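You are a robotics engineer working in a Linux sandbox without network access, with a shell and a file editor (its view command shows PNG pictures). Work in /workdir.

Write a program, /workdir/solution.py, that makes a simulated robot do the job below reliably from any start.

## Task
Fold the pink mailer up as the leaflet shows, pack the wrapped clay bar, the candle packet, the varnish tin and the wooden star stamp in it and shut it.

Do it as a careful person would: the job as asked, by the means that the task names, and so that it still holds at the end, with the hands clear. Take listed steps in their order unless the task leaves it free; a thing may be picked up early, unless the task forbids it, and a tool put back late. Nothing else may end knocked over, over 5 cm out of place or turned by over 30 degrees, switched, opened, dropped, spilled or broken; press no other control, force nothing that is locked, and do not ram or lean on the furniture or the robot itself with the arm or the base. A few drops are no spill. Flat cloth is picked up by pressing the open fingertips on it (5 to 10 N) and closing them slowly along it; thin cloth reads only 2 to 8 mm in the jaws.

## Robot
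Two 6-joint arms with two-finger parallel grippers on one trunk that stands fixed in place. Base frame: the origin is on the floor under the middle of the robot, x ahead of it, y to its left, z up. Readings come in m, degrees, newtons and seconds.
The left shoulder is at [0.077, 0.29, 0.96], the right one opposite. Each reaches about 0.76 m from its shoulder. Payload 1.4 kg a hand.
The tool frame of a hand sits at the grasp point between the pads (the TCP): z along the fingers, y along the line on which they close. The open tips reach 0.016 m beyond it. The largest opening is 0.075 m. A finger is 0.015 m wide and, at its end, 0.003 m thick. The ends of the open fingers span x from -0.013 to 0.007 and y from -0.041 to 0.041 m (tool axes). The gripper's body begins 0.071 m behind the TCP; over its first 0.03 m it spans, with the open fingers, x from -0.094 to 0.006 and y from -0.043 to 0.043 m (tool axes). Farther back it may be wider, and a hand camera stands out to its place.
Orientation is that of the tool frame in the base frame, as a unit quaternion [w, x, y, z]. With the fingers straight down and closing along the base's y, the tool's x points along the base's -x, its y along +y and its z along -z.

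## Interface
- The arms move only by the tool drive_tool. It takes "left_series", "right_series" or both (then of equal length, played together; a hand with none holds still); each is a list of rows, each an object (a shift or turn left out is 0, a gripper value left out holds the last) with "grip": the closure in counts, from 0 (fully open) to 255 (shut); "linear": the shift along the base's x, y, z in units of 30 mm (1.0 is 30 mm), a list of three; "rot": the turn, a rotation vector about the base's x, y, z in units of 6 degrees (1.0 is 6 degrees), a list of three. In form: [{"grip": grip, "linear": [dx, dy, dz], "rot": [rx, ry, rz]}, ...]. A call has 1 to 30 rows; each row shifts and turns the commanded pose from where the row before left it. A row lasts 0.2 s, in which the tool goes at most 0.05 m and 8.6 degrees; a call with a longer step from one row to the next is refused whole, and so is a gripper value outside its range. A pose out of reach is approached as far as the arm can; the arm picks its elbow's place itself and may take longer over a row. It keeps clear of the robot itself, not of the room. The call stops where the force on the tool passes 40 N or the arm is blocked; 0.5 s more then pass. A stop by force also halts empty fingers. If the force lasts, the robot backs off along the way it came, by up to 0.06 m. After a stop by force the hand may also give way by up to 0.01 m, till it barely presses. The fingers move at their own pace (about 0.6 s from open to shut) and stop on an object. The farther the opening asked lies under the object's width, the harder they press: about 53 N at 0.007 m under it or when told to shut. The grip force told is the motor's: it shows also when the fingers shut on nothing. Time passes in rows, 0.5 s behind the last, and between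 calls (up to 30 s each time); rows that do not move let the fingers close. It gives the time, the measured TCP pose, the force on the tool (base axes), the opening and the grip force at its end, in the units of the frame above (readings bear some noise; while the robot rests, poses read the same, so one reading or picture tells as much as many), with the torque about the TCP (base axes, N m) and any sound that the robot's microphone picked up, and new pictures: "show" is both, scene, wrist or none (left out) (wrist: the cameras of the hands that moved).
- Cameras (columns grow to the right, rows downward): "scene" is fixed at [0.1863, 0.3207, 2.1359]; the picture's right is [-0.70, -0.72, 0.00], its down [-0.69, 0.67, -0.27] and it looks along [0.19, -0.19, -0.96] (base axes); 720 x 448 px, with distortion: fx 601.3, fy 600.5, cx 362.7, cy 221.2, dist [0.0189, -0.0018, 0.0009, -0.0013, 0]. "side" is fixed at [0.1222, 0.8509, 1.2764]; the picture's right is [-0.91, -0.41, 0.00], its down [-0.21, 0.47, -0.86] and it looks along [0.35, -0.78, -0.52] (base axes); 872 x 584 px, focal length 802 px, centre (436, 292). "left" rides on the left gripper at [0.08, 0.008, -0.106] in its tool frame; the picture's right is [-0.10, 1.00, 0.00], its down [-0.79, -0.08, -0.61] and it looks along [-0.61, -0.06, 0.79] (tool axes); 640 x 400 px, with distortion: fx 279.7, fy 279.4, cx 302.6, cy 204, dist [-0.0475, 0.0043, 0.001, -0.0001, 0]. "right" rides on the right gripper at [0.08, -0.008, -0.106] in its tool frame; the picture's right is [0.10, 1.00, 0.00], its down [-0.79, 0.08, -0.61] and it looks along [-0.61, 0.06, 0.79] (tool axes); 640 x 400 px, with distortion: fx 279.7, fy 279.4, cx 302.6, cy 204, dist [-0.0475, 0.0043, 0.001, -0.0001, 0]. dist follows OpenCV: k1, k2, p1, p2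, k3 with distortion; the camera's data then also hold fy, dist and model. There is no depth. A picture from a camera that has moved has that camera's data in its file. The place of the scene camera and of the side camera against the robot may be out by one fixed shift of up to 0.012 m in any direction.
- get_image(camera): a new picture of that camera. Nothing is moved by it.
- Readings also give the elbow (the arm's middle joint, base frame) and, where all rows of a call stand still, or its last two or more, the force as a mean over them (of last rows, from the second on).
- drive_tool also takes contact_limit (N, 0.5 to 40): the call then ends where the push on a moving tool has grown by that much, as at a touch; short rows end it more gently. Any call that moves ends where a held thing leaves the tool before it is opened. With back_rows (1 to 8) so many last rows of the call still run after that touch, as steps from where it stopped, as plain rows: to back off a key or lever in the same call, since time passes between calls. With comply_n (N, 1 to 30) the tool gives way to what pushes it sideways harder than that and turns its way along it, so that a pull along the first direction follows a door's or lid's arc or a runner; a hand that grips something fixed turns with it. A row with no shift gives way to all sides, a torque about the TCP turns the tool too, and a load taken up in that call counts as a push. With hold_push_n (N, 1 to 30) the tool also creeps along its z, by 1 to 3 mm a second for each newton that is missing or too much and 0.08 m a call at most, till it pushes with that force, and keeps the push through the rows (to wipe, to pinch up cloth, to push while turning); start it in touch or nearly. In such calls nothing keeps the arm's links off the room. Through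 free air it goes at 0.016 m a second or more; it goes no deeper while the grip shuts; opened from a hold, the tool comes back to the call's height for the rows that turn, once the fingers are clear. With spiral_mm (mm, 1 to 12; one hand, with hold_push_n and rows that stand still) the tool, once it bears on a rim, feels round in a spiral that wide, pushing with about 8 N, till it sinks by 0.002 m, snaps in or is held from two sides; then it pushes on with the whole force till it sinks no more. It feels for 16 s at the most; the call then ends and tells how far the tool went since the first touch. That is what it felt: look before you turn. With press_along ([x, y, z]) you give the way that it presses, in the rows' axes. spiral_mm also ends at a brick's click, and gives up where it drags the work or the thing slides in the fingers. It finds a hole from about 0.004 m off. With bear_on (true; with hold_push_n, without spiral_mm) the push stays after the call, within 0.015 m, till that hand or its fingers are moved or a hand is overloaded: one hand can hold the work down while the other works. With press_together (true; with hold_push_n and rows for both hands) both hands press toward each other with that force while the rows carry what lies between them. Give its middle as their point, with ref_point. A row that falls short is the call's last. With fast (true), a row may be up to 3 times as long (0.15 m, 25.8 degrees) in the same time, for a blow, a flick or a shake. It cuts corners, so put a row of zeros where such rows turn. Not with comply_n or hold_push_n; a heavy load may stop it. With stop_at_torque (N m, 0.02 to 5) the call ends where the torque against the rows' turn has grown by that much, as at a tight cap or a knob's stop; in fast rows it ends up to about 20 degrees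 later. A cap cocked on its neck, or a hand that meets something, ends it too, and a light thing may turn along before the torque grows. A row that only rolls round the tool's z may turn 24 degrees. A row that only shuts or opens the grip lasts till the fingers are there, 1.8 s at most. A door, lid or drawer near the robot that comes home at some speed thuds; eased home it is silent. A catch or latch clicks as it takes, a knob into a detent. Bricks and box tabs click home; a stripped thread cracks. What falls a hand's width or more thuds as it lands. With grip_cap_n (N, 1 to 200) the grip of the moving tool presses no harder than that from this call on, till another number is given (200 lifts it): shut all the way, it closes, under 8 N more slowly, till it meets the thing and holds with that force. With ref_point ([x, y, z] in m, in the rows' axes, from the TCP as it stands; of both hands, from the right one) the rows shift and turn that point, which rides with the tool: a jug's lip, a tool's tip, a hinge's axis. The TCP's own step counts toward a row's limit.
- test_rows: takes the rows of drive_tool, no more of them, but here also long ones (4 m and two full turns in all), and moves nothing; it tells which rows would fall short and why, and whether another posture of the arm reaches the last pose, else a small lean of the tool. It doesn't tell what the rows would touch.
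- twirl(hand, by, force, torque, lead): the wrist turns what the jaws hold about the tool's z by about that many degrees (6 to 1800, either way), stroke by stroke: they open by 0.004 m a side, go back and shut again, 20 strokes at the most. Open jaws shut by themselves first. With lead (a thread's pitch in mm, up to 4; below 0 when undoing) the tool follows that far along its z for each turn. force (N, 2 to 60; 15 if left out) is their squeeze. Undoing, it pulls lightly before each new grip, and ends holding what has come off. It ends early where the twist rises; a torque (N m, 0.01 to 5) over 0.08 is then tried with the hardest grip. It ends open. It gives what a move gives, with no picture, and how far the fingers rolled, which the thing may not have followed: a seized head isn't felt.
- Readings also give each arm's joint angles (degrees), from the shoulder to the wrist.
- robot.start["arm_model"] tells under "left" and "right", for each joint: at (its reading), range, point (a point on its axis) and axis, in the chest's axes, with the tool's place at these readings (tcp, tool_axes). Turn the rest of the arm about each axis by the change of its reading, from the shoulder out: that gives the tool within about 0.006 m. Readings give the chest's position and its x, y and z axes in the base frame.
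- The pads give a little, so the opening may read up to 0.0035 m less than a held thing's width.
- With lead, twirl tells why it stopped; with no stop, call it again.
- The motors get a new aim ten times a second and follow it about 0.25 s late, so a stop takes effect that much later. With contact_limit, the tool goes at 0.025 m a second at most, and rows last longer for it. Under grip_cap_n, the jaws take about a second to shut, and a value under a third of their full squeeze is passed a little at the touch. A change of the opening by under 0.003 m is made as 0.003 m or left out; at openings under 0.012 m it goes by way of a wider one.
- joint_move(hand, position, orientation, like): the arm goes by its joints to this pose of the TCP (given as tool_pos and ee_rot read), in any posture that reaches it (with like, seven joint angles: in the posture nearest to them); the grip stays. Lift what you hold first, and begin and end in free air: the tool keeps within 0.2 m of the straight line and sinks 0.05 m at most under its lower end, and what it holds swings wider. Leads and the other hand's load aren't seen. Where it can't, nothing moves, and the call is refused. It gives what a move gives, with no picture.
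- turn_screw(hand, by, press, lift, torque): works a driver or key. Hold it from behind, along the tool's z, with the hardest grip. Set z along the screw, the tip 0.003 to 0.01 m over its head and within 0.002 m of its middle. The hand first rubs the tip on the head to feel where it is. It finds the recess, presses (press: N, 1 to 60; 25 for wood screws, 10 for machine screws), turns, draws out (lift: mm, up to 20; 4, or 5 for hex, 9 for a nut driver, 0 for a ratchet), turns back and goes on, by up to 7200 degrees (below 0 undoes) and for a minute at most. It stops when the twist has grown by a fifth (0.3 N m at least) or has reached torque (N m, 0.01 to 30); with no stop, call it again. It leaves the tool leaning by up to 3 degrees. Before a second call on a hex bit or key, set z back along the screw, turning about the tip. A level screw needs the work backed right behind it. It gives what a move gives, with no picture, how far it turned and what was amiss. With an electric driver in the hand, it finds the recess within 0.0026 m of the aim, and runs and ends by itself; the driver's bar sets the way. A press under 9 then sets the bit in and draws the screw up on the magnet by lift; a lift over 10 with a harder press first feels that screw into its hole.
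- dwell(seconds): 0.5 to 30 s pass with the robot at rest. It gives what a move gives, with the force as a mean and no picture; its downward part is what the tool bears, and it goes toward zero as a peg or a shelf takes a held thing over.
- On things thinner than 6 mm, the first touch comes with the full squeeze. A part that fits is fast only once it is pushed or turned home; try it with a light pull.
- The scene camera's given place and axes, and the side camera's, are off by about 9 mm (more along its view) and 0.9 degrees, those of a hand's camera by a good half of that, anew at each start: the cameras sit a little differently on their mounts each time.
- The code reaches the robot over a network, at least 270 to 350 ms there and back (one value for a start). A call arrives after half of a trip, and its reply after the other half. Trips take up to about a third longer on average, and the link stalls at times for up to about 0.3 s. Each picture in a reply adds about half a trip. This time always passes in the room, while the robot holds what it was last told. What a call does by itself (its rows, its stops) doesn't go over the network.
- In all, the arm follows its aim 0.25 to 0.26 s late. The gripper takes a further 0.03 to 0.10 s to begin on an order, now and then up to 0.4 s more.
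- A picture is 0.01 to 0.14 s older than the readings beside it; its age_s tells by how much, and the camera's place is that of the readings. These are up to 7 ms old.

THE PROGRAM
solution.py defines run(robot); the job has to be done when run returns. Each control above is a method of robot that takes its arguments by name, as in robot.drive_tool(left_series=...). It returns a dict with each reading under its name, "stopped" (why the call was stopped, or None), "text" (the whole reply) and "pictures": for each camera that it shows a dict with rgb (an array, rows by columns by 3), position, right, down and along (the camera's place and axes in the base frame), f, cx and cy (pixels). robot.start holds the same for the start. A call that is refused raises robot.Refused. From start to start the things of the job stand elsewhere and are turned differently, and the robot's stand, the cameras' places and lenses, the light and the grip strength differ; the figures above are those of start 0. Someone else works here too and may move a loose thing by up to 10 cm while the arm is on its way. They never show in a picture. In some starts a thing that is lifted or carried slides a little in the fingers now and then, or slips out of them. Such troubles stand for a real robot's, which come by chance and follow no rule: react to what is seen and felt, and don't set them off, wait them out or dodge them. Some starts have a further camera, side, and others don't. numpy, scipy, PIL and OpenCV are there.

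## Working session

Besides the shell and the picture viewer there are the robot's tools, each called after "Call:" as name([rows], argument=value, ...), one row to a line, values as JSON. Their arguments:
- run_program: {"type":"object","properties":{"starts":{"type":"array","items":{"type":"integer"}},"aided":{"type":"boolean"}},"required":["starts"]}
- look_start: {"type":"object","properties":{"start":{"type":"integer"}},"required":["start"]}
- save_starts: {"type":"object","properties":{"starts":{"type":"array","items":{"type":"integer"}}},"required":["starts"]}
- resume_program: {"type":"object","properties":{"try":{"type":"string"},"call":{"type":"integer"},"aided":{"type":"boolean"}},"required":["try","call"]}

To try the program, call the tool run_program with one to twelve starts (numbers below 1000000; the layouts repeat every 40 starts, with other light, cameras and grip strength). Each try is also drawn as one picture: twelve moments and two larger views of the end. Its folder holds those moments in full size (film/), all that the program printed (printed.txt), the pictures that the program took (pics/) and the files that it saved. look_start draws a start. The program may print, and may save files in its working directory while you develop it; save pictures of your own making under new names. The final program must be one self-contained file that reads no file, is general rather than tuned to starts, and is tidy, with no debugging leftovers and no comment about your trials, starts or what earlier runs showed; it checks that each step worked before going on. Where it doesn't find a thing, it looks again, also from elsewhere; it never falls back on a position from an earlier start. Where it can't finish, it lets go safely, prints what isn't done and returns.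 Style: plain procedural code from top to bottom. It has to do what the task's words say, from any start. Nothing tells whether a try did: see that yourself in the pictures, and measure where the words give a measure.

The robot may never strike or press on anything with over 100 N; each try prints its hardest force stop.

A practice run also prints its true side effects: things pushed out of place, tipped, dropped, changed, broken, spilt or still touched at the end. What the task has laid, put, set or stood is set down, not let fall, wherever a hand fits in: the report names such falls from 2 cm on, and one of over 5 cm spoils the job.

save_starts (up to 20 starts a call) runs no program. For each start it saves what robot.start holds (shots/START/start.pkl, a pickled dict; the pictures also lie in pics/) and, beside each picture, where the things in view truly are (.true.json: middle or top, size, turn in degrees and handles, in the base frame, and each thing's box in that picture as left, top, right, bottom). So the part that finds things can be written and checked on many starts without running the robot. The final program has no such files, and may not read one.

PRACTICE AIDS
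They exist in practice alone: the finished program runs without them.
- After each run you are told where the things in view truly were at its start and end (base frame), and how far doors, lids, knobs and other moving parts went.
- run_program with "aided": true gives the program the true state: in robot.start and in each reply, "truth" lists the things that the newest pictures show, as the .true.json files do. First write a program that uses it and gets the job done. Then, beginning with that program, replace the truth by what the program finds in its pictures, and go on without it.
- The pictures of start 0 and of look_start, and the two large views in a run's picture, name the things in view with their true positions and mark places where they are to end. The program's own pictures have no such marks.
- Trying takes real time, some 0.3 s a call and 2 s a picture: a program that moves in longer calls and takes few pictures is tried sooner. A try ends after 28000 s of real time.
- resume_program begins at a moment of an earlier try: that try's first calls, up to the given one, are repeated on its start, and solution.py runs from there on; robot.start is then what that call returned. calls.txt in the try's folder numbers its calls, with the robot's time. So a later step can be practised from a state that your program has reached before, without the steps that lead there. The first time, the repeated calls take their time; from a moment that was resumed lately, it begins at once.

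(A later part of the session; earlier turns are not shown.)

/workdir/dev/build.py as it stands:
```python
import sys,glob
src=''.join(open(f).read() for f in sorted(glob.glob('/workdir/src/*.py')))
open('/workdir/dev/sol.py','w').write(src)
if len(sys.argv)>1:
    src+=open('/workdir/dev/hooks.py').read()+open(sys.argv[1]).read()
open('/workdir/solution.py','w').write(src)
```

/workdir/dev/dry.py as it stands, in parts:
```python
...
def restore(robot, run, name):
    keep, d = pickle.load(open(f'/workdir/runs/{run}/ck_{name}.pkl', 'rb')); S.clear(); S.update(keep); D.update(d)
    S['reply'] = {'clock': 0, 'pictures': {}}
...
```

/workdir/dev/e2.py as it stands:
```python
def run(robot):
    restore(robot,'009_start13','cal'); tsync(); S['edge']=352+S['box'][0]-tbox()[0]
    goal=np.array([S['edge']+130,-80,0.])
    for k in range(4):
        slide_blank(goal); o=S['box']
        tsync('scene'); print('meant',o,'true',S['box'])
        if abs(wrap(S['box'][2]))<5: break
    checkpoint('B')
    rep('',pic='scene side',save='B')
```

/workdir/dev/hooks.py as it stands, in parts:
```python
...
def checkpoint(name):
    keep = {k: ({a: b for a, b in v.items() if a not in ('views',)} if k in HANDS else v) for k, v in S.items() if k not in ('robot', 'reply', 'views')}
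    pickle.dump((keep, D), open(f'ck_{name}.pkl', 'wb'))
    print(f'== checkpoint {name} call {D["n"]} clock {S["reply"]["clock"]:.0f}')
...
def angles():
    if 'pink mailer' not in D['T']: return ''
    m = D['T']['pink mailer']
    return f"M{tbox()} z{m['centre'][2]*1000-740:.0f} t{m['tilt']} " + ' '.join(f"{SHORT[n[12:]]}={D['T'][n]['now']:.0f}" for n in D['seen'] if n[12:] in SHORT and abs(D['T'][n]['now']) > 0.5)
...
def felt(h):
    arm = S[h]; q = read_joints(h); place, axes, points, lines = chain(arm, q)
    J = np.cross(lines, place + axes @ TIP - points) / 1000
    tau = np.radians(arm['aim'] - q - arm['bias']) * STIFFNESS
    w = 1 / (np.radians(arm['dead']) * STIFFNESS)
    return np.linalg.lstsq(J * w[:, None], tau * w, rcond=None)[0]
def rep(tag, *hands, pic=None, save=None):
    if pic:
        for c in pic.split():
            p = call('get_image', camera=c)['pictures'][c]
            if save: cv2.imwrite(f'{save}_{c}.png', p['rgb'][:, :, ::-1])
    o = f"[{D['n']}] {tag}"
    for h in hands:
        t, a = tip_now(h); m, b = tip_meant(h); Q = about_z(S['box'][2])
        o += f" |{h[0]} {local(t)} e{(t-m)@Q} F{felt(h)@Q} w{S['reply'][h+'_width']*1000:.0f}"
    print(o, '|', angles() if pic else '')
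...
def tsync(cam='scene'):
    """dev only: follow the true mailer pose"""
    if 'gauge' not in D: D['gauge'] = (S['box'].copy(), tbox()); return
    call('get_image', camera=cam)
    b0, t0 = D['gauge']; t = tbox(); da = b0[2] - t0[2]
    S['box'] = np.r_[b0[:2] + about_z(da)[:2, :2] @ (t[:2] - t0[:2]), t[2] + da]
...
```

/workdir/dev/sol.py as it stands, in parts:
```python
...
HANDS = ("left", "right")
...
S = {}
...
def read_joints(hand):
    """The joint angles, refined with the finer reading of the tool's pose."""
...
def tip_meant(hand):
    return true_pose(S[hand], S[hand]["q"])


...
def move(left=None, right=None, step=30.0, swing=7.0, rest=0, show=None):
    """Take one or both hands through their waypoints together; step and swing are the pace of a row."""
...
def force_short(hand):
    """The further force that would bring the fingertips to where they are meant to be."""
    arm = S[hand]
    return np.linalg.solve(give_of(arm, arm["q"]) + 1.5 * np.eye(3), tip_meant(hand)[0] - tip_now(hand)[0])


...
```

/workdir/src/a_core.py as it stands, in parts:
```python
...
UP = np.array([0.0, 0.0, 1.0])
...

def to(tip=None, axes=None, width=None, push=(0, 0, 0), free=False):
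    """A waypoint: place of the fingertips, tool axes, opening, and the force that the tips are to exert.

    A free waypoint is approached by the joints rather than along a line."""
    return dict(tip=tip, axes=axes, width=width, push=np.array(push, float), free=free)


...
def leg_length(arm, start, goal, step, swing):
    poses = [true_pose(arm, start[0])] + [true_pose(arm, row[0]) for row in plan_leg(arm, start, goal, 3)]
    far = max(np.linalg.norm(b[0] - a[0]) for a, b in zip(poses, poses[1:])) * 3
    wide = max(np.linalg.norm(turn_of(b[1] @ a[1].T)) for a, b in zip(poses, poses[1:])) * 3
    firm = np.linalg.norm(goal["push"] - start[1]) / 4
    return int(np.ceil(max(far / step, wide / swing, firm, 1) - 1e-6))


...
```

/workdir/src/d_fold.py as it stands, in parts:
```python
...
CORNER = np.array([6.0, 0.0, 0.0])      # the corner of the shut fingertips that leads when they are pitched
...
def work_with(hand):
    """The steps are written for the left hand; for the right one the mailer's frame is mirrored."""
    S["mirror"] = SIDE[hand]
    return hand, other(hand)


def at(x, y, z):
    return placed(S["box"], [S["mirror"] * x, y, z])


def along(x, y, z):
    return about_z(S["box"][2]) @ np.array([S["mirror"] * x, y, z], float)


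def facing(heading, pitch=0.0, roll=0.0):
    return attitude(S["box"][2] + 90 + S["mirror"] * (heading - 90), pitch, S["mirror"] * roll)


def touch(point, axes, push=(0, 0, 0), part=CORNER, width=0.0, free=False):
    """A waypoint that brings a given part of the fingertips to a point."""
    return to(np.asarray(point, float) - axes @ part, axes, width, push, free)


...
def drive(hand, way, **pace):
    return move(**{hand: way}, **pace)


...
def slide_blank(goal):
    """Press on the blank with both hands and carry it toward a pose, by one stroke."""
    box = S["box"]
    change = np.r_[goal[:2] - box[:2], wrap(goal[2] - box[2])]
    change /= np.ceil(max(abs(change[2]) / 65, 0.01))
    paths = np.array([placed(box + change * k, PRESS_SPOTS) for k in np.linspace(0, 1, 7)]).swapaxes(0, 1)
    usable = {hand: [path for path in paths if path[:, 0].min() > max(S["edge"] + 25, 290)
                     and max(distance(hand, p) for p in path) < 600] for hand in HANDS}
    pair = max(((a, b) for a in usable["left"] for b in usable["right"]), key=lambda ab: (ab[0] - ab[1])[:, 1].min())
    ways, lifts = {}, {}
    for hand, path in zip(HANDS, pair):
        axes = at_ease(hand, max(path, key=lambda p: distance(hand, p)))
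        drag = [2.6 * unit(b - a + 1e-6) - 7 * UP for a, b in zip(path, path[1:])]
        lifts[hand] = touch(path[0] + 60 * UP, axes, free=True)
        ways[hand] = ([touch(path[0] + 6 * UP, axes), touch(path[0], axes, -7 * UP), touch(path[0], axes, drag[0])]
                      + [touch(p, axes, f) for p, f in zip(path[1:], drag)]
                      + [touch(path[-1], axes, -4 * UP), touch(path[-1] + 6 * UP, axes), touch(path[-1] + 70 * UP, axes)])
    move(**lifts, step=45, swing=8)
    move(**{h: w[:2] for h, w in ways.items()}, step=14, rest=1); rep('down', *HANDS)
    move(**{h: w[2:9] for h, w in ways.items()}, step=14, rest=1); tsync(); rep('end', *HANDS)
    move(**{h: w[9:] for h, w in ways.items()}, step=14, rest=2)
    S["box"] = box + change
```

Call:
resume_program(try="009_start13", call=19, aided=true)

```text
start 13: the program crashed; ended at 70 s after 2 calls; force stops 1, the hardest at 40 N; side effects: kit box right inner is still touched; picture: runs/024_start13/film.png
truly, at the start (base frame, m): pink mailer middle [0.466, -0.103, 0.741], turned -84.0 degrees; wrapped clay bar middle [0.591, 0.197, 0.749], turned 14.0 degrees; pink mailer inside top [0.47, -0.103, 0.743], turned -84.0 degrees; candle packet middle [0.428, 0.214, 0.749], turned 76.0 degrees; varnish tin middle [0.506, -0.365, 0.749], turned 58.0 degrees; wooden star stamp middle [0.551, -0.446, 0.749], turned -12.0 degrees; pink mailer right front ear middle [0.393, -0.226, 0.741], turned to -0.0 degrees (shut 90.0, open 0.0); pink mailer front wall middle [0.381, -0.112, 0.741], turned to 0.0 degrees (shut 90.0, open 0.0); pink mailer right outer wall middle [0.478, -0.225, 0.741], turned to -0.0 degrees (shut 90.0, open 0.0); pink mailer right wall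 top middle [0.482, -0.258, 0.741], turned to 0.0 degrees (shut 90.0, open 0.0); pink mailer right inner wall middle [0.485, -0.29, 0.741], turned to 0.0 degrees (shut 90.0, open 0.0); pink mailer left front ear middle [0.37, 0.003, 0.741], turned to -0.0 degrees (shut 90.0, open 0.0); pink mailer right back ear middle [0.562, -0.209, 0.741], turned to 0.0 degrees (shut 90.0, open 0.0); pink mailer left wall top middle [0.45, 0.052, 0.741], turned to 0.0 degrees (shut 90.0, open 0.0); pink mailer left outer wall middle [0.454, 0.019, 0.741], turned to -0.0 degrees (shut 90.0, open 0.0); pink mailer left inner wall middle [0.447, 0.084, 0.741], turned to 0.0 degrees (shut 90.0, open 0.0)
truly, at the end (base frame, m): pink mailer middle [0.466, -0.103, 0.742], turned -84.0 degrees; wrapped clay bar middle [0.591, 0.197, 0.749], turned 14.0 degrees; pink mailer inside top [0.47, -0.103, 0.743], turned -84.0 degrees; candle packet middle [0.428, 0.214, 0.749], turned 76.0 degrees; varnish tin middle [0.506, -0.365, 0.749], turned 58.0 degrees; wooden star stamp middle [0.551, -0.446, 0.749], turned -12.0 degrees; pink mailer left back ear middle [0.539, 0.02, 0.742], turned to -0.0 degrees (shut 90.0, open 0.0); pink mailer right inner wall middle [0.485, -0.29, 0.741], turned to 0.1 degrees (shut 90.0, open 0.0); pink mailer right wall top middle [0.482, -0.258, 0.741], turned to -0.0 degrees (shut 90.0, open 0.0); pink mailer left outer wall middle [0.454, 0.019, 0.742], turned to 0.1 degrees (shut 90.0, open 0.0); pink mailer right outer wall middle [0.478, -0.225, 0.742], turned to -0.0 degrees (shut 90.0, open 0.0); pink mailer left wall top middle [0.45, 0.052, 0.742], turned to 0.0 degrees (shut 90.0, open 0.0); pink mailer right front ear middle [0.393, -0.226,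 0.742], turned to -0.0 degrees (shut 90.0, open 0.0); pink mailer left lid wing middle [0.626, 0.017, 0.742], turned to 0.1 degrees (shut 90.0, open 0.0); pink mailer left inner wall middle [0.447, 0.084, 0.742], turned to 0.0 degrees (shut 90.0, open 0.0); pink mailer back wall middle [0.552, -0.094, 0.742], turned to -0.0 degrees (shut 90.0, open 0.0)
truly, parts that move: pink mailer right front ear turns from 90 (shut) to 0 (open) degrees: -0 at the start, -0 to -0 on the way, -0 at the end; pink mailer front wall turns from 90 (shut) to 0 (open) degrees: 0 at the start, 0 to 0 on the way, 0 at the end; pink mailer right outer wall turns from 90 (shut) to 0 (open) degrees: -0 at the start, -0 to -0 on the way, -0 at the end; pink mailer right wall top turns from 90 (shut) to 0 (open) degrees: 0 at the start, 0 to 0 on the way, -0 at the end; pink mailer right inner wall turns from 90 (shut) to 0 (open) degrees: 0 at the start, 0 to 0.1 on the way, 0.1 at the end; pink mailer left front ear turns from 90 (shut) to 0 (open) degrees: -0 at the start, -0 to -0 on the way, -0 at the end; pink mailer right back ear turns from 90 (shut) to 0 (open) degrees: 0 at the start, 0 to 0 on the way, 0 at the end; pink mailer left wall top turns from 90 (shut) to 0 (open) degrees: 0 at the start, 0 to 0 on the way, 0 at the end
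Traceback (most recent call last):
  File "solution.py", line 802, in run
    slide_blank(goal); o=S['box']
    ~~~~~~~~~~~^^^^^^
  File "solution.py", line 719, in slide_blank
    move(**{h: w[:2] for h, w in ways.items()}, step=14, rest=1); rep('down', *HANDS)
    ~~~~^^^^^^^^^^^^^^^^^^^^^^^^^^^^^^^^^^^^^^^^^^^^^^^^^^^^^^^^
  File "solution.py", line 242, in move
    return send(aims, show)
  File "solution.py", line 796, in send
    if not ok and not D.get('tolerant'): raise RuntimeError('move fell short')
                                         ^^^^^^^^^^^^^^^^^^^^^^^^^^^^^^^^^^^^^
RuntimeError: move fell short
```

```bash
cd /workdir; cat runs/024*/out.txt
```

```text
   ! 21 drive_tool stops so far: 1, the hardest at 40 N stopped in row 7 (left hand): the force on the tool passed its limit at 40 N (the readings are from after the stop); the commanded pose is now the measured one
```

```bash
cd /workdir; export OMP_NUM_THREADS=1 OPENBLAS_NUM_THREADS=1; tail -3 runs/024*/calls.txt | cut -c1-300; python3 - <<'E'
s=open('src/a_core.py').read()
s=s.replace('''def to(tip=None, axes=None, width=None, push=(0, 0, 0), free=False):''','''def to(tip=None, axes=None, width=None, push=(0, 0, 0), free=False, step=None):''')
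s=s.replace('''A free waypoint is approached by the joints rather than along a line."""''','''A free waypoint is approached by the joints rather than along a line; step is its own pace."""''')
s=s.replace("push=np.array(push, float), free=free)","push=np.array(push, float), free=free, step=step)")
s=s.replace("max(far / step, wide","max(far / (goal[\"step\"] or step), wide")
open('src/a_core.py','w').write(s)
s=open('src/d_fold.py').read()
s=s.replace("part=CORNER, width=0.0, free=False):","part=CORNER, width=0.0, **manner):").replace("axes, width, push, free)","axes, width, push, **manner)")
s=s.replace("[touch(path[0] + 6 * UP, axes), touch(path[0], axes, -7 * UP), touch","[touch(path[0] + 8 * UP, axes), touch(path[0], axes, -UP, step=2.5), touch(path[0], axes, -7 * UP), touch")
s=s.replace("w[:2] for","w[:3] for").replace("w[2:9]","w[3:10]").replace("w[9:]","w[10:]")
open('src/d_fold.py','w').write(s)
E
python3 dev/build.py dev/e2.py; python3 dev/dry.py
```

```text
19 63.6 s drive_tool
20 67.9 s drive_tool
21 70.1 s drive_tool
rows 96
```

Call:
resume_program(try="009_start13", call=19, aided=true)

```text
start 13: the program crashed; ended at 75 s after 3 calls; force stops 1, the hardest at 40 N; side effects: kit box right inner is still touched; picture: runs/025_start13/film.png
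truly, at the start (base frame, m): pink mailer middle [0.466, -0.103, 0.741], turned -84.0 degrees; wrapped clay bar middle [0.591, 0.197, 0.749], turned 14.0 degrees; pink mailer inside top [0.47, -0.103, 0.743], turned -84.0 degrees; candle packet middle [0.428, 0.214, 0.749], turned 76.0 degrees; varnish tin middle [0.506, -0.365, 0.749], turned 58.0 degrees; wooden star stamp middle [0.551, -0.446, 0.749], turned -12.0 degrees; pink mailer right front ear middle [0.393, -0.226, 0.741], turned to -0.0 degrees (shut 90.0, open 0.0); pink mailer front wall middle [0.381, -0.112, 0.741], turned to 0.0 degrees (shut 90.0, open 0.0); pink mailer right outer wall middle [0.478, -0.225, 0.741], turned to -0.0 degrees (shut 90.0, open 0.0); pink mailer right wall top middle [0.482, -0.258, 0.741], turned to 0.0 degrees (shut 90.0, open 0.0); pink mailer right inner wall middle [0.485, -0.29, 0.741], turned to 0.0 degrees (shut 90.0, open 0.0); pink mailer left front ear middle [0.37, 0.003, 0.741], turned to -0.0 degrees (shut 90.0, open 0.0); pink mailer right back ear middle [0.562, -0.209, 0.741], turned to 0.0 degrees (shut 90.0, open 0.0); pink mailer left wall top middle [0.45, 0.052, 0.741], turned to 0.0 degrees (shut 90.0, open 0.0); pink mailer left outer wall middle [0.454, 0.019, 0.741], turned to -0.0 degrees (shut 90.0, open 0.0); pink mailer left inner wall middle [0.447, 0.084, 0.741], turned to 0.0 degrees (shut 90.0, open 0.0)
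truly, at the end (base frame, m): pink mailer middle [0.469, -0.086, 0.742], turned -57.0 degrees; wrapped clay bar middle [0.591, 0.197, 0.749], turned 14.0 degrees; pink mailer inside top [0.472, -0.084, 0.743], turned -57.0 degrees; candle packet middle [0.428, 0.214, 0.749], turned 76.0 degrees; varnish tin middle [0.506, -0.365, 0.749], turned 58.0 degrees; wooden star stamp middle [0.551, -0.446, 0.749], turned -12.0 degrees; pink mailer right inner wall middle [0.571, -0.244, 0.741], turned to 0.1 degrees (shut 90.0, open 0.0); pink mailer left back ear middle [0.478, 0.056, 0.742], turned to -0.0 degrees (shut 90.0, open 0.0); pink mailer right wall top middle [0.554, -0.217, 0.741], turned to -0.1 degrees (shut 90.0, open 0.0); pink mailer left outer wall middle [0.402, 0.017, 0.742], turned to 0.0 degrees (shut 90.0, open 0.0); pink mailer left wall top middle [0.384, 0.045, 0.742], turned to 0.0 degrees (shut 90.0, open 0.0); pink mailer left inner wall middle [0.367, 0.072, 0.742], turned to 0.0 degrees (shut 90.0, open 0.0); pink mailer right outer wall middle [0.536, -0.189, 0.742], turned to -0.0 degrees (shut 90.0, open 0.0); pink mailer right back ear middle [0.602, -0.136, 0.742], turned to 0.0 degrees (shut 90.0, open 0.0); pink mailer left lid wing middle [0.556, 0.094, 0.742], turned to 0.1 degrees (shut 90.0, open 0.0); pink mailer right front ear middle [0.46, -0.229, 0.742], turned to 0.0 degrees (shut 90.0, open 0.0)
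truly, parts that move: pink mailer right front ear turns from 90 (shut) to 0 (open) degrees: -0 at the start, -0 to -0 on the way, 0 at the end; pink mailer front wall turns from 90 (shut) to 0 (open) degrees: 0 at the start, 0 to 0 on the way, 0 at the end; pink mailer right outer wall turns from 90 (shut) to 0 (open) degrees: -0 at the start, -0 to -0 on the way, -0 at the end; pink mailer right wall top turns from 90 (shut) to 0 (open) degrees: 0 at the start, -0.1 to 0 on the way, -0.1 at the end; pink mailer right inner wall turns from 90 (shut) to 0 (open) degrees: 0 at the start, 0 to 0.1 on the way, 0.1 at the end; pink mailer left front ear turns from 90 (shut) to 0 (open) degrees: -0 at the start, -0 to -0 on the way, -0 at the end; pink mailer right back ear turns from 90 (shut) to 0 (open) degrees: 0 at the start, 0 to 0 on the way, 0 at the end; pink mailer left wall top turns from 90 (shut) to 0 (open) degrees: 0 at the start, 0 to 0 on the way, 0 at the end
Traceback (most recent call last):
  File "solution.py", line 802, in run
    slide_blank(goal); o=S['box']
    ~~~~~~~~~~~^^^^^^
  File "solution.py", line 720, in slide_blank
    move(**{h: w[3:10] for h, w in ways.items()}, step=14, rest=1); tsync(); rep('end', *HANDS)
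    ~~~~^^^^^^^^^^^^^^^^^^^^^^^^^^^^^^^^^^^^^^^^^^^^^^^^^^^^^^^^^^
  File "solution.py", line 242, in move
    return send(aims, show)
  File "solution.py", line 796, in send
    if not ok and not D.get('tolerant'): raise RuntimeError('move fell short')
                                         ^^^^^^^^^^^^^^^^^^^^^^^^^^^^^^^^^^^^^
RuntimeError: move fell short
```

```bash
cd /workdir; cat runs/025*/out.txt
```

```text
[21] down |l [-116.2   83.7    3.8] e[-1.1 -5.2 -2.4] F[  0.9   2.5 -12. ] w0 |r [195.8 -31.7   2.7] e[ 0.9 -6.8 -3.1] F[ -0.3   4.1 -15.4] w0 | 
   ! 22 drive_tool stops so far: 1, the hardest at 40 N stopped in row 14 (right hand): the force on the tool passed its limit at 40 N (the readings are from after the stop); the commanded pose is now the measured one
```

```bash
cd /workdir; export OMP_NUM_THREADS=1 OPENBLAS_NUM_THREADS=1; python3 - <<'E'
s=open('dev/hooks.py').read()
s=s.replace("F{felt(h)@Q} w","F{(felt(h)@Q).round().astype(int)} R{(np.array(S['reply'][h+'_ft_force'])@Q).round().astype(int)} w")
open('dev/hooks.py','w').write(s)
s=open('src/d_fold.py').read()
s=s.replace("    move(**{h: w[3:10] for h, w in ways.items()}, step=14, rest=1); tsync(); rep('end', *HANDS)\n","""    for k in range(3,10): move(**{h: w[k] for h, w in ways.items()}, step=14); rep(k, *HANDS); print([(S[h]['aim']-read_joints(h)) for h in HANDS], read_joints('right'))
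    tsync(); rep('end', *HANDS)
""")
open('src/d_fold.py','w').write(s)
E
python3 dev/build.py dev/e2.py
```

```text
(no output)
```

Call:
resume_program(try="009_start13", call=19, aided=true)

```text
start 13: the program ran to its end; ended at 121 s after 38 calls; force stops 0; side effects: none; picture: runs/026_start13/film.png
truly, at the start (base frame, m): pink mailer middle [0.466, -0.103, 0.741], turned -84.0 degrees; wrapped clay bar middle [0.591, 0.197, 0.749], turned 14.0 degrees; pink mailer inside top [0.47, -0.103, 0.743], turned -84.0 degrees; candle packet middle [0.428, 0.214, 0.749], turned 76.0 degrees; varnish tin middle [0.506, -0.365, 0.749], turned 58.0 degrees; wooden star stamp middle [0.551, -0.446, 0.749], turned -12.0 degrees; pink mailer right front ear middle [0.393, -0.226, 0.741], turned to -0.0 degrees (shut 90.0, open 0.0); pink mailer front wall middle [0.381, -0.112, 0.741], turned to 0.0 degrees (shut 90.0, open 0.0); pink mailer right outer wall middle [0.478, -0.225, 0.741], turned to -0.0 degrees (shut 90.0, open 0.0); pink mailer right wall top middle [0.482, -0.258, 0.741], turned to 0.0 degrees (shut 90.0, open 0.0); pink mailer right inner wall middle [0.485, -0.29, 0.741], turned to 0.0 degrees (shut 90.0, open 0.0); pink mailer left front ear middle [0.37, 0.003, 0.741], turned to -0.0 degrees (shut 90.0, open 0.0); pink mailer right back ear middle [0.562, -0.209, 0.741], turned to 0.0 degrees (shut 90.0, open 0.0); pink mailer left wall top middle [0.45, 0.052, 0.741], turned to 0.0 degrees (shut 90.0, open 0.0); pink mailer left outer wall middle [0.454, 0.019, 0.741], turned to -0.0 degrees (shut 90.0, open 0.0); pink mailer left inner wall middle [0.447, 0.084, 0.741], turned to 0.0 degrees (shut 90.0, open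 0.0)
truly, at the end (base frame, m): pink mailer middle [0.481, -0.065, 0.742], turned -1.0 degrees; wrapped clay bar middle [0.586, 0.223, 0.749], turned -13.0 degrees; pink mailer inside top [0.481, -0.061, 0.743], turned -1.0 degrees; candle packet middle [0.407, 0.221, 0.749], turned 54.0 degrees; varnish tin middle [0.506, -0.365, 0.749], turned 58.0 degrees; wooden star stamp middle [0.551, -0.446, 0.749], turned -12.0 degrees; pink mailer tuck flap middle [0.486, 0.186, 0.741], turned to -0.0 degrees (shut 90.0, open 0.0); pink mailer right front ear middle [0.594, -0.152, 0.742], turned to 0.0 degrees (shut 90.0, open 0.0); pink mailer front wall middle [0.479, -0.151, 0.742], turned to -0.0 degrees (shut 90.0, open 0.0); pink mailer lid middle [0.485, 0.106, 0.742], turned to 0.0 degrees (shut 90.0, open 0.0); pink mailer right outer wall middle [0.604, -0.067, 0.742], turned to 0.0 degrees (shut 90.0, open 0.0); pink mailer left lid wing middle [0.381, 0.109, 0.742], turned to 0.1 degrees (shut 90.0, open 0.0); pink mailer right wall top middle [0.637, -0.068, 0.742], turned to -0.1 degrees (shut 90.0, open 0.0); pink mailer right lid wing middle [0.588, 0.104, 0.742], turned to 0.1 degrees (shut 90.0, open 0.0); pink mailer right inner wall middle [0.669, -0.069, 0.742], turned to 0.1 degrees (shut 90.0, open 0.0); pink mailer back wall middle [0.483, 0.021, 0.741], turned to -0.0 degrees (shut 90.0, open 0.0)
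truly, parts that move: pink mailer right front ear turns from 90 (shut) to 0 (open) degrees: -0 at the start, -0.1 to -0 on the way, 0 at the end; pink mailer front wall turns from 90 (shut) to 0 (open) degrees: 0 at the start, 0 to 0.1 on the way, -0 at the end; pink mailer right outer wall turns from 90 (shut) to 0 (open) degrees: -0 at the start, -0 to 0.1 on the way, 0 at the end; pink mailer right wall top turns from 90 (shut) to 0 (open) degrees: 0 at the start, -0.1 to 0 on the way, -0.1 at the end; pink mailer right inner wall turns from 90 (shut) to 0 (open) degrees: 0 at the start, 0 to 0.1 on the way, 0.1 at the end; pink mailer left front ear turns from 90 (shut) to 0 (open) degrees: -0 at the start, -0 to -0 on the way, -0 at the end; pink mailer right back ear turns from 90 (shut) to 0 (open) degrees: 0 at the start, 0 to 0.1 on the way, 0.1 at the end; pink mailer left wall top turns from 90 (shut) to 0 (open) degrees: 0 at the start, 0 to 0 on the way, -0 at the end
```

```bash
cd /workdir; cat runs/026*/out.txt | sed 's/array//g'
```

```text
[21] down |l [-116.7   82.9    3.2] e[-1.5 -6.1 -3. ] F[  1   3 -12] R[ 1 -2  8] w0 |r [195.3 -32.2   2.5] e[ 0.4 -7.4 -3.3] F[  0   4 -16] R[ 0  0 11] w0 | 
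[22] 3 |l [-117.1   83.2    3.9] e[-1.9 -5.8 -2.3] F[ -1   1 -12] R[ 0  0 10] w0 |r [195.3 -31.6   3. ] e[ 0.4 -6.8 -2.7] F[  0   7 -16] R[-1 -4 12] w0 | 
[([-0.4,  4.6,  2.4,  5.7,  0.7,  0.3]), ([ 0.2,  2.7,  0.9, -1.6,  0.6,  0.5])] [ -1.2  29.6 125.   -4.   86.8  -1.6]
[23] 4 |l [-127.8   72.5    4. ] e[-0.2 -2.7 -2.2] F[-2 -1 -6] R[3 4 5] w0 |r [195.9  -5.2   3.2] e[ 1.6 -6.4 -2.5] F[ -1   5 -11] R[ 1 -5 10] w0 | 
[([-0.5,  1.3,  2.9,  6.1, -0.2, -0.7]), ([ 0.4,  2.7, -0.3, -0.7,  0.6,  0.5])] [ -0.8  33.6 117.5  -0.2  87.   -1.1]
[24] 5 |l [-138.8   57.9    4.3] e[-0.7 -2.4 -1.9] F[-2 -2 -6] R[3 3 5] w0 |r [193.2  21.4   3.4] e[ 2.5 -5.9 -2.3] F[ -1   4 -11] R[ 0 -4  9] w0 | 
[([-0.2,  1.2,  2.9,  6.1, -0.3, -0.4]), ([ 0.6,  2.9, -0.4, -0.3,  0.3,  0.8])] [  0.2  37.4 110.3   2.8  87.5  -0.4]
[25] 6 |l [-147.5   42.7    4.7] e[-1.1 -1.9 -1.5] F[-1 -2 -5] R[4 4 6] w0 |r [186.3  46.9   2.9] e[ 2.3 -6.2 -2.8] F[-1  3 -9] R[ 1 -4  9] w0 | 
[([0.1, 1.3, 2.6, 6.5, 0.2, 0.6]), ([ 0.5,  3.1, -0.6,  0.2, -0.2,  0.8])] [  1.6  41.2 103.1   5.8  88.3   0.8]
[26] 7 |l [-154.6   28.3    5.5] e[-2.  -0.  -0.7] F[ 0 -3 -6] R[2 3 6] w0 |r [176.9  72.9   2.9] e[ 2.5 -5.4 -2.8] F[-2  3 -9] R[ 1 -4  8] w0 | 
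[([0.5, 1.2, 2.8, 6.3, 0.4, 0.9]), ([ 0.7,  3.1, -0.2,  0.2, -0.3,  0.9])] [ 3.  45.5 95.   9.7 88.8  2.2]
[27] 8 |l [-159.3   12.5    5.7] e[-2.7  0.7 -0.6] F[ 0 -3 -6] R[1 4 5] w0 |r [164.7  97.1   2.9] e[ 2.9 -5.2 -2.8] F[-2  3 -8] R[ 1 -4  8] w0 | 
[([ 0.6,  1. ,  2.8,  5.9, -0.3,  1. ]), ([ 0.8,  3.3, -0.4,  0.6, -0.5,  1.2])] [ 4.8 49.6 87.  13.2 89.6  3.5]
[28] 9 |l [-162.2   -4.6    5.4] e[-4.   0.1 -0.8] F[ 0 -4 -5] R[1 4 6] w0 |r [148.9 121.8   2.7] e[ 2.4 -3.3 -3. ] F[-2  3 -8] R[ 2 -4  7] w0 | 
[([ 0.8,  1.1,  2.2,  6.1, -0.7,  1.1]), ([ 0.8,  3.2,  0.3,  0.7, -0.6,  1.2])] [ 6.7 54.3 77.8 17.6 90.4  5.1]
[29] end |l [-131.7   61.6    5.4] e[-3.4  2.  -0.8] F[-2 -3 -5] R[3 3 6] w0 |r [200.9  15.6   2.7] e[ 0.4 -4.  -3. ] F[ 0  3 -8] R[ 0 -5  7] w0 | 
meant [470.8 -97.4 -42.9] true [469.3 -96.9 -55.7]
[33] down |l [-60.7 200.4   3.3] e[-4.5 -1.9 -3.4] F[  3   2 -12] R[-2 -1  9] w0 |r [117.  -85.2   3.5] e[-2.7 -4.8 -2.6] F[  1   5 -15] R[ 0 -1 10] w0 | 
[34] 3 |l [-62.9 201.6   1.8] e[-6.7 -0.7 -4.9] F[  1   1 -12] R[0 0 9] w0 |r [117.4 -85.1   3.5] e[-2.3 -4.8 -2.6] F[  2   7 -15] R[-2 -4 11] w0 | 
[([-0.1,  4.4,  2.7,  6.3,  0.2, -0.3]), ([ 0.2,  2.8,  1.1, -0.6, -0.2, -0.4])] [  8.6  31.2 124.   -9.   86.1  -0.9]
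[35] 4 |l [-92.  192.6   3.6] e[-2.8 -0.4 -3.1] F[-2  0 -6] R[3 2 6] w0 |r [128.2 -63.8   4.4] e[-2.2 -6.5 -1.7] F[  1   6 -13] R[-2 -4  8] w0 | 
[([-0.4,  1.2,  3.4,  6.3, -0.3, -0.6]), ([ 0.4,  3.1, -0.4, -0.2,  0.5,  0.5])] [  8.7  34.8 116.8  -4.7  86.1  -1. ]
[36] 5 |l [-122.7  177.     3.9] e[-3.  -1.6 -2.8] F[-4 -2 -3] R[2 2 5] w0 |r [138.3 -38.7   4.1] e[ 0.6 -6.2 -2. ] F[  1   5 -12] R[-2 -4  8] w0 | 
[([-0.3,  1.4,  2.4,  7.4, -0.5, -0.4]), ([ 0.7,  3.1, -0.3,  0.5,  0.9,  0.7])] [  9.2  38.7 109.5  -1.9  86.8   0.2]
[37] 6 |l [-150.3  157.9    4.1] e[-3.3 -2.  -2.7] F[-3 -2 -4] R[3 2 5] w0 |r [142.8 -14.    3.5] e[ 1.4 -7.3 -2.6] F[  0   5 -10] R[-1 -5  9] w0 | 
[([-0.1,  1.1,  2.8,  6.7, -0.6, -0.2]), ([ 0.6,  3.3, -0.4,  0.6, -0.2,  0.8])] [ 10.5  42.6 102.1   1.6  88.1   1.1]
[38] 7 |l [-174.1  137.4    5. ] e[-3.5  0.2 -1.7] F[-1 -2 -6] R[2 2 6] w0 |r [143.2  13.5   3.5] e[ 1.9 -6.2 -2.6] F[  0   4 -10] R[-1 -5  8] w0 | 
[([0.5, 1. , 2.7, 6.9, 0.5, 0.6]), ([ 0.8,  3.3, -0.3,  1.2, -0.3,  0.7])] [11.9 46.6 94.5  4.9 88.7  2.5]
[39] 8 |l [-194.   112.     5.4] e[-4.3  0.8 -1.4] F[-1 -3 -4] R[2 3 6] w0 |r [139.9  40.5   3.8] e[ 2.5 -5.5 -2.3] F[-1  4 -9] R[ 0 -3  5] w0 | 
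[([ 0.7,  0.9,  2.7,  6.4, -0.3,  0.8]), ([ 0.9,  3.4,  0.1,  1.2, -0.6,  1. ])] [13.7 50.7 86.2  8.8 89.5  3.7]
[40] 9 |l [-207.9   84.6    5.9] e[-4.   1.8 -0.9] F[-2 -5 -1] R[3 3 4] w0 |r [132.5  64.6   3.4] e[ 2.8 -7.1 -2.7] F[-1  4 -9] R[-1 -5  7] w0 | 
[([ 1.1,  0.8,  2.6,  6. , -0.5,  1. ]), ([ 1.1,  3.5,  0.3,  1. , -1.1,  1. ])] [15.6 54.8 78.  13.3 90.8  5.5]
[41] end |l [-93.6 186.8   5.9] e[-1.5  4.1 -0.9] F[-5 -2 -1] R[4 0 4] w0 |r [128.4 -72.1   3.4] e[-3.1 -6.9 -2.7] F[ 2  4 -9] R[-4 -3  7] w0 | 
meant [478.8 -80.    0. ] true [482.9 -77.3  -9.7]
[45] down |l [  2.5 249.9   1.7] e[-3.1  0.5 -2.9] F[  1   0 -12] R[-1  0  8] w0 |r [ 63.  -93.4   2.4] e[-2.1 -5.8 -2.5] F[  1   1 -12] R[0 0 8] w0 | 
[46] 3 |l [  1.6 249.1   1.9] e[-4.  -0.3 -2.7] F[ -2   0 -11] R[2 0 9] w0 |r [ 63.3 -93.    2.4] e[-1.8 -5.3 -2.5] F[  3   3 -12] R[-2 -2  9] w0 | 
[([ 0.1,  3.8,  2.3,  3.3, -0.9, -0.1]), ([ 0.4,  3. ,  1.3, -2.6, -0.4, -0.3])] [16.5 50.2 83.5 24.6 91.   5. ]
[47] 4 |l [ -1.6 248.4   1.9] e[ 0.5 -0.4 -2.8] F[-2 -1 -7] R[ 5 -2  5] w0 |r [ 63.8 -92.8   2.6] e[-3.1 -6.3 -2.3] F[ 2  2 -8] R[-4 -3  8] w0 | 
[([ 0.3,  0.7,  2.8,  3.9, -0.5,  0.5]), ([ 0.4,  3. , -0.3, -1.8, -0.3, -0.1])] [16.5 50.8 82.5 25.6 91.   4.9]
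[48] 5 |l [ -8.8 248.2   2.5] e[ 0.9  0.3 -2.1] F[-2 -1 -7] R[ 4 -1  5] w0 |r [ 65.6 -91.1   3.3] e[-3.2 -5.8 -1.6] F[ 2  2 -8] R[-4 -3  7] w0 | 
[([ 0.5,  0.7,  2.6,  4. , -0.2,  0.7]), ([ 0.4,  3. , -0.1, -2. , -0.3,  0.2])] [16.6 51.2 81.5 26.3 91.   4.9]
[49] 6 |l [-16.6 247.8   2.6] e[ 0.8  1.  -2. ] F[-3 -1 -7] R[5 0 5] w0 |r [ 67.7 -89.6   3.1] e[-2.9 -5.6 -1.8] F[ 2  2 -9] R[-4 -2  4] w0 | 
[([0.6, 0.8, 2.5, 4. , 0. , 0.8]), ([ 0.4,  2.9,  0.1, -2.1, -0.3,  0.4])] [16.7 51.8 80.3 26.8 91.   4.9]
[50] 7 |l [-23.7 247.3   3. ] e[ 1.3  1.7 -1.6] F[-3 -2 -7] R[5 0 5] w0 |r [ 69.2 -88.2   2.9] e[-3.1 -5.7 -2. ] F[ 3  3 -9] R[-4 -2  7] w0 | 
[([0.7, 0.8, 2.5, 4.1, 0.4, 1. ]), ([ 0.4,  2.8,  0.3, -2.3, -0.4,  0.8])] [16.8 52.3 79.3 27.4 91.1  5. ]
[51] 8 |l [-30.6 246.3   3. ] e[ 2.   2.2 -1.6] F[-3 -1 -6] R[5 1 5] w0 |r [ 70.  -86.8   2.8] e[-4.1 -5.8 -2.1] F[ 2  2 -8] R[-4 -3  7] w0 | 
[([0.6, 0.7, 2.5, 4.2, 0.1, 0.7]), ([ 0.5,  3.1, -0.3, -1.9, -0.5,  0.7])] [16.9 52.5 79.  27.4 91.   5.3]
[52] 9 |l [-38.9 245.1   3. ] e[ 1.3  2.5 -1.6] F[-3 -1 -6] R[5 0 5] w0 |r [ 71.7 -85.4   2.9] e[-4.1 -5.8 -2. ] F[ 2  3 -8] R[-5 -3  8] w0 | 
[([ 0.6,  0.8,  2.3,  4.2, -0.2,  0.7]), ([ 0.5,  3.2, -0.3, -1.8, -0.5,  0.7])] [16.9 52.9 78.2 27.8 91.   5.6]
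[53] end |l [ -4.8 248.1   3. ] e[ 1.6  2.4 -1.6] F[-3 -1 -6] R[ 5 -1  5] w0 |r [ 64.7 -93.4   2.9] e[-4.7 -5.3 -2. ] F[ 2  2 -8] R[-6 -2  8] w0 | 
meant [478.8 -80.    0. ] true [478.9 -77.2  -2.7]
== checkpoint B call 55 clock 120
[57]  | M[481. -65.  -1.] z2 t0 
```

```bash
cd /workdir; export OMP_NUM_THREADS=1 OPENBLAS_NUM_THREADS=1
python3 - <<'E'
s=open('src/d_fold.py').read()
a=s.index("    move(**lifts"); 
s=s[:a]+'''    move(**lifts, step=45, swing=8)
    move(**ways, step=14, rest=2)
    S["box"] = box + change


def crease_torque(angle, length):
    """N mm that it takes to bend a fresh crease of this length so far."""
    return length / 186 * min(10 * angle, 88 + 2.7 * angle)


def ray(outward, angle):
    """The direction of a flap that has been raised by an angle, and the way that its end then moves."""
    c, s = np.cos(np.radians(angle)), np.sin(np.radians(angle))
    return c * outward + s * UP, c * UP - s * outward


def hold_down(hand, spot, axes, force=25.0):
    drive(hand, touch(spot + 80 * UP, axes, free=True), step=45, swing=8)
    drive(hand, [touch(spot + 8 * UP, axes), touch(spot, axes, -UP, step=2.5), touch(spot, axes, -force * UP)], step=20)


def let_go(hand):
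    tip = tip_meant(hand)[0]
    drive(hand, [to(tip, push=-3 * UP), to(tip + 8 * UP), to(tip + 80 * UP)], step=20)


def prise(hand, hinge, outward, length, top, axes, press, lift):
    """Raise a flat flap by the friction of a fingertip on its cut edge, so far that its crease takes a set."""
    start = hinge + (length + 8) * outward - 1.5 * UP
    drive(hand, touch(start + 60 * UP, axes, free=True), step=45, swing=8)
    way = [touch(start + 8 * UP, axes), touch(start, axes, -2 * UP, step=2.5),
           touch(start - 5 * outward, axes, -press * outward - UP, step=1.5)]
    for angle in (2, 5, 10, *np.linspace(10, top, int(top / 10))[1:]):
        radial, onward = ray(outward, angle)
        way.append(touch(hinge + (length + 3) * radial, axes, lift * min(angle / 20, 1) * onward - press * radial,
                         step=3 + angle / 6))
    way += [touch(hinge + (length + 3) * radial, axes), touch(hinge + (length + 35) * radial, axes)]
    for k, w in enumerate(way): drive(hand, w, step=20, show='wrist' if k>1 else None); rep(f'{k} {angles()}', hand)
'''
open('src/d_fold.py','w').write(s)
E
cat > dev/e3.py <<'E'
def run(robot):
    restore(robot,'026_start13','B')
    worker, holder = work_with('left')
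    hold_down(holder, at(30,-25,3), facing(0,15,40)); rep('hold',holder)
    checkpoint('hold')
    prise(worker, at(0,56.5,1.5), along(0,1,0), 221, 70, facing(0,15,-10), 4, 0.6)
    rep('',pic='scene side',save='P')
    checkpoint('prised')
E
python3 dev/build.py dev/e3.py; python3 dev/dry.py
```

```text
FAIL GiveUp('a pose that the job needs is out of reach') ['run:836', 'prise:755', 'drive:693', 'move:238', '<genexpr>:238', 'leg_length:224', 'plan_leg:219']
rows 76
  room left J4 (7.4, 'run:836>prise:755')
```

Call:
resume_program(try="026_start13", call=55, aided=true)

```text
start 13: the program crashed; ended at 152 s after 16 calls; force stops 0; side effects: kit box is still touched; picture: runs/027_start13/film.png
truly, at the start (base frame, m): pink mailer middle [0.466, -0.103, 0.741], turned -84.0 degrees; wrapped clay bar middle [0.591, 0.197, 0.749], turned 14.0 degrees; pink mailer inside top [0.47, -0.103, 0.743], turned -84.0 degrees; candle packet middle [0.428, 0.214, 0.749], turned 76.0 degrees; varnish tin middle [0.506, -0.365, 0.749], turned 58.0 degrees; wooden star stamp middle [0.551, -0.446, 0.749], turned -12.0 degrees; pink mailer right front ear middle [0.393, -0.226, 0.741], turned to -0.0 degrees (shut 90.0, open 0.0); pink mailer front wall middle [0.381, -0.112, 0.741], turned to 0.0 degrees (shut 90.0, open 0.0); pink mailer right outer wall middle [0.478, -0.225, 0.741], turned to -0.0 degrees (shut 90.0, open 0.0); pink mailer right wall top middle [0.482, -0.258, 0.741], turned to 0.0 degrees (shut 90.0, open 0.0); pink mailer right inner wall middle [0.485, -0.29, 0.741], turned to 0.0 degrees (shut 90.0, open 0.0); pink mailer left front ear middle [0.37, 0.003, 0.741], turned to -0.0 degrees (shut 90.0, open 0.0); pink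 mailer right back ear middle [0.562, -0.209, 0.741], turned to 0.0 degrees (shut 90.0, open 0.0); pink mailer left wall top middle [0.45, 0.052, 0.741], turned to 0.0 degrees (shut 90.0, open 0.0); pink mailer left outer wall middle [0.454, 0.019, 0.741], turned to -0.0 degrees (shut 90.0, open 0.0); pink mailer left inner wall middle [0.447, 0.084, 0.741], turned to 0.0 degrees (shut 90.0, open 0.0)
truly, at the end (base frame, m): pink mailer middle [0.481, -0.065, 0.741], turned -1.0 degrees; wrapped clay bar middle [0.586, 0.223, 0.749], turned -13.0 degrees; pink mailer inside top [0.481, -0.061, 0.743], turned -1.0 degrees; candle packet middle [0.407, 0.221, 0.749], turned 54.0 degrees; varnish tin middle [0.506, -0.365, 0.749], turned 58.0 degrees; wooden star stamp middle [0.551, -0.446, 0.749], turned -12.0 degrees; pink mailer front wall middle [0.479, -0.151, 0.742], turned to 0.1 degrees (shut 90.0, open 0.0); pink mailer right front ear middle [0.594, -0.152, 0.742], turned to 0.0 degrees (shut 90.0, open 0.0); pink mailer right outer wall middle [0.604, -0.067, 0.742], turned to 0.0 degrees (shut 90.0, open 0.0); pink mailer back wall middle [0.483, 0.021, 0.742], turned to 0.3 degrees (shut 90.0, open 0.0); pink mailer right wall top middle [0.637, -0.068, 0.742], turned to -0.1 degrees (shut 90.0, open 0.0); pink mailer right back ear middle [0.598, 0.017, 0.742], turned to 0.2 degrees (shut 90.0, open 0.0); pink mailer left front ear middle [0.364, -0.147, 0.742], turned to 0.2 degrees (shut 90.0, open 0.0); pink mailer left outer wall middle [0.358, -0.062, 0.742], turned to 0.0 degrees (shut 90.0, open 0.0); pink mailer right inner wall middle [0.669, -0.069, 0.742], turned to 0.0 degrees (shut 90.0, open 0.0); pink mailer left wall top middle [0.325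, -0.062, 0.742], turned to -0.0 degrees (shut 90.0, open 0.0)
truly, parts that move: pink mailer right front ear turns from 90 (shut) to 0 (open) degrees: -0 at the start, -0.1 to -0 on the way, 0 at the end; pink mailer front wall turns from 90 (shut) to 0 (open) degrees: 0 at the start, 0 to 0.1 on the way, 0.1 at the end; pink mailer right outer wall turns from 90 (shut) to 0 (open) degrees: -0 at the start, -0 to 0.1 on the way, 0 at the end; pink mailer right wall top turns from 90 (shut) to 0 (open) degrees: 0 at the start, -0.1 to 0 on the way, -0.1 at the end; pink mailer right inner wall turns from 90 (shut) to 0 (open) degrees: 0 at the start, 0 to 0.1 on the way, 0 at the end; pink mailer left front ear turns from 90 (shut) to 0 (open) degrees: -0 at the start, -0 to 0.2 on the way, 0.2 at the end; pink mailer right back ear turns from 90 (shut) to 0 (open) degrees: 0 at the start, 0 to 0.2 on the way, 0.2 at the end; pink mailer left wall top turns from 90 (shut) to 0 (open) degrees: 0 at the start, 0 to 0 on the way, -0 at the end
Traceback (most recent call last):
  File "solution.py", line 836, in run
    prise(worker, at(0,56.5,1.5), along(0,1,0), 221, 70, facing(0,15,-10), 4, 0.6)
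    ~~~~~^^^^^^^^^^^^^^^^^^^^^^^^^^^^^^^^^^^^^^^^^^^^^^^^^^^^^^^^^^^^^^^^^^^^^^^^^
  File "solution.py", line 755, in prise
    for k, w in enumerate(way): drive(hand, w, step=20, show='wrist' if k>1 else None); rep(f'{k} {angles()}', hand)
                                ~~~~~^^^^^^^^^^^^^^^^^^^^^^^^^^^^^^^^^^^^^^^^^^^^^^^^^
  File "solution.py", line 693, in drive
    return move(**{hand: way}, **pace)
  File "solution.py", line 238, in move
    count = max(leg_length(S[hand], plans[hand][-1], goals[hand], step, swing) for hand in ways)
  File "solution.py", line 238, in <genexpr>
    count = max(leg_length(S[hand], plans[hand][-1], goals[hand], step, swing) for hand in ways)
                ~~~~~~~~~~^^^^^^^^^^^^^^^^^^^^^^^^^^^^^^^^^^^^^^^^^^^^^^^^^^^^
  File "solution.py", line 224, in leg_length
    poses = [true_pose(arm, start[0])] + [true_pose(arm, row[0]) for row in plan_leg(arm, start, goal, 3)]
                                                                            ~~~~~~~~^^^^^^^^^^^^^^^^^^^^^
  File "solution.py", line 219, in plan_leg
    raise GiveUp("a pose that the job needs is out of reach")
<run_path>.GiveUp: a pose that the job needs is out of reach
```

```bash
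cd /workdir; cat runs/027*/out.txt
```

```text
[57] hold |r [ 26.4 -29.7  -6.5] e[ -9.2  -3.7 -10.6] F[  0  -1 -23] R[ 1  0 25] w0 | 
== checkpoint hold call 57 clock 126
[59] 0 M[481. -65.  -1.] z2 t0  |l [ -0.6 286.6   7.7] e[-6.2  0.8 -1.8] F[ 1  0 -2] R[1 0 0] w0 | 
[60] 1 M[481. -65.  -1.] z2 t0  |l [  1.4 286.4  -0.6] e[-4.3  0.6 -2.1] F[ 1  0 -3] R[-1  0  4] w0 | 
[61] 2 M[481. -65.  -1.] z1 t0  |l [  1.  280.1  -0.3] e[-4.6 -0.7 -1.8] F[ 1 -5 -5] R[-2  5  5] w0 | 
[62] 3 M[481. -65.  -1.] z1 t0 LID=1 B=1 |l [  1.8 280.    9.6] e[-3.9 -0.7 -1.2] F[ 0 -4  1] R[-1  4 -2] w0 | 
[63] 4 M[481. -65.  -1.] z1 t0 LID=3 B=3 |l [  1.9 279.   20.6] e[-3.8 -1.  -1.9] F[-1 -4  2] R[ 0  3 -2] w0 | 
[64] 5 M[481. -65.  -1.] z1 t0 TK=1 LID=6 B=6 |l [  1.6 276.8  39.6] e[-4.1 -0.6 -2.3] F[ 0 -5  0] R[-1  3  0] w0 | 
[65] 6 M[481. -65.  -1.] z1 t0 TK=1 |l [  3.9 250.9  79.4] e[ -1.8 -16.4  -0.2] F[-1 -1  4] R[ 0 -1 -2] w0 | 
[66] 7 M[481. -65.  -1.] z1 t0 TK=1 |l [  2.6 233.9 112.3] e[ -3.1 -16.8  -2.7] F[-1 -1  2] R[ 0  0 -2] w0 | 
[67] 8 M[481. -65.  -1.] z1 t0 TK=1 |l [  3.1 213.  141.6] e[ -2.6 -15.4  -5.4] F[-1 -1  1] R[ 0  0 -1] w0 | 
[68] 9 M[481. -65.  -1.] z1 t0  |l [  3.5 188.2 167.2] e[ -2.2 -12.6  -7.4] F[-1 -1 -3] R[-4  1  0] w0 | 
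[69] 10 M[481. -65.  -1.] z1 t0  |l [  3.6 158.8 187.6] e[ -2.1 -10.   -9.4] F[-1 -1 -1] R[-4  2 -1] w0 | 
[70] 11 M[481. -65.  -1.] z1 t0  |l [  7.1 124.7 206.9] e[ 1.3 -8.7 -6.6] F[-1  0 -2] R[-4  2 -1] w0 | 
[71] 12 M[481. -65.  -1.] z1 t0  |l [  4.8 132.5 204.2] e[-0.9 -0.9 -9.3] F[-1  1  1] R[-2  0  0] w0 | 
```

```bash
cd /workdir; export OMP_NUM_THREADS=1 OPENBLAS_NUM_THREADS=1; python3 - <<'E'
s=open('src/d_fold.py').read()
a=s.index("def prise"); 
s=s[:a]+'''def prise(hand, hinge, outward, length, top, axes, press, lift, pace):
    """Raise a flat flap by the friction of a fingertip on its cut edge, so far that its crease takes a set."""
    start = hinge + (length + 8) * outward - 1.5 * UP
    drive(hand, touch(start + 60 * UP, axes, free=True), step=45, swing=8)
    drive(hand, [touch(start + 8 * UP, axes), touch(start, axes, -2 * UP, step=2.5),
                 touch(start - 5 * outward, axes, -press * outward - UP, step=1.5)], step=20)
    rep('edge', hand)
    way = []
    for angle in np.linspace(0, top, int(np.radians(top) * length / pace) + 2)[1:]:
        radial, onward = ray(outward, angle)
        way.append(touch(hinge + (length + 3) * radial, axes, lift * min(angle / 20, 1) * onward - press * radial))
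    drive(hand, way, step=45); rep('top', hand, pic='side')
    drive(hand, [touch(hinge + (length + 3) * radial, axes), touch(hinge + (length + 25) * radial, axes)], step=10)


def wall_push(hinge, outward, angle, axes, force, reach=46.0):
    """A waypoint for the shut fingertips on the back of a wall that stands at an angle."""
    radial, onward = ray(outward, angle)
    return touch(hinge + reach * radial - 5 * onward, axes, force * onward)


def overfold(hand, hinge, outward, angles, attitude_at):
    """Push a wall over, adding whatever force the fingertips turn out to lack."""
    more = np.zeros(3)
    for angle in angles:
        way = [wall_push(hinge, outward, a, attitude_at(a), crease_torque(a, 186) / 47) for a in (angle - 8, angle)]
        for point in way:
            point["push"] += more
        drive(hand, way[angle == angles[-1]:], step=6, rest=1)
        more += 0.6 * force_short(hand)
        rep(f'{angle} {more}', hand, pic='side')
    drive(hand, [wall_push(hinge, outward, a, attitude_at(a), max(0, a - 85) / 5.5) for a in range(angles[-1] - 12, 62, -12)], step=10)
'''
open('src/d_fold.py','w').write(s)
E
cat > dev/e3.py <<'E'
def run(robot):
    restore(robot,'027_start13','hold')
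    worker, holder = work_with('left')
    hinge, out = at(0,56.5,1.5), along(0,1,0)
    prise(worker, hinge, out, 221, 62, facing(0,25,-10), 4, 0.6, 25)
    rep('',pic='scene side',save='P')
    checkpoint('prised')
E
python3 dev/build.py dev/e3.py; python3 dev/dry.py
```

```text
rows 29
```

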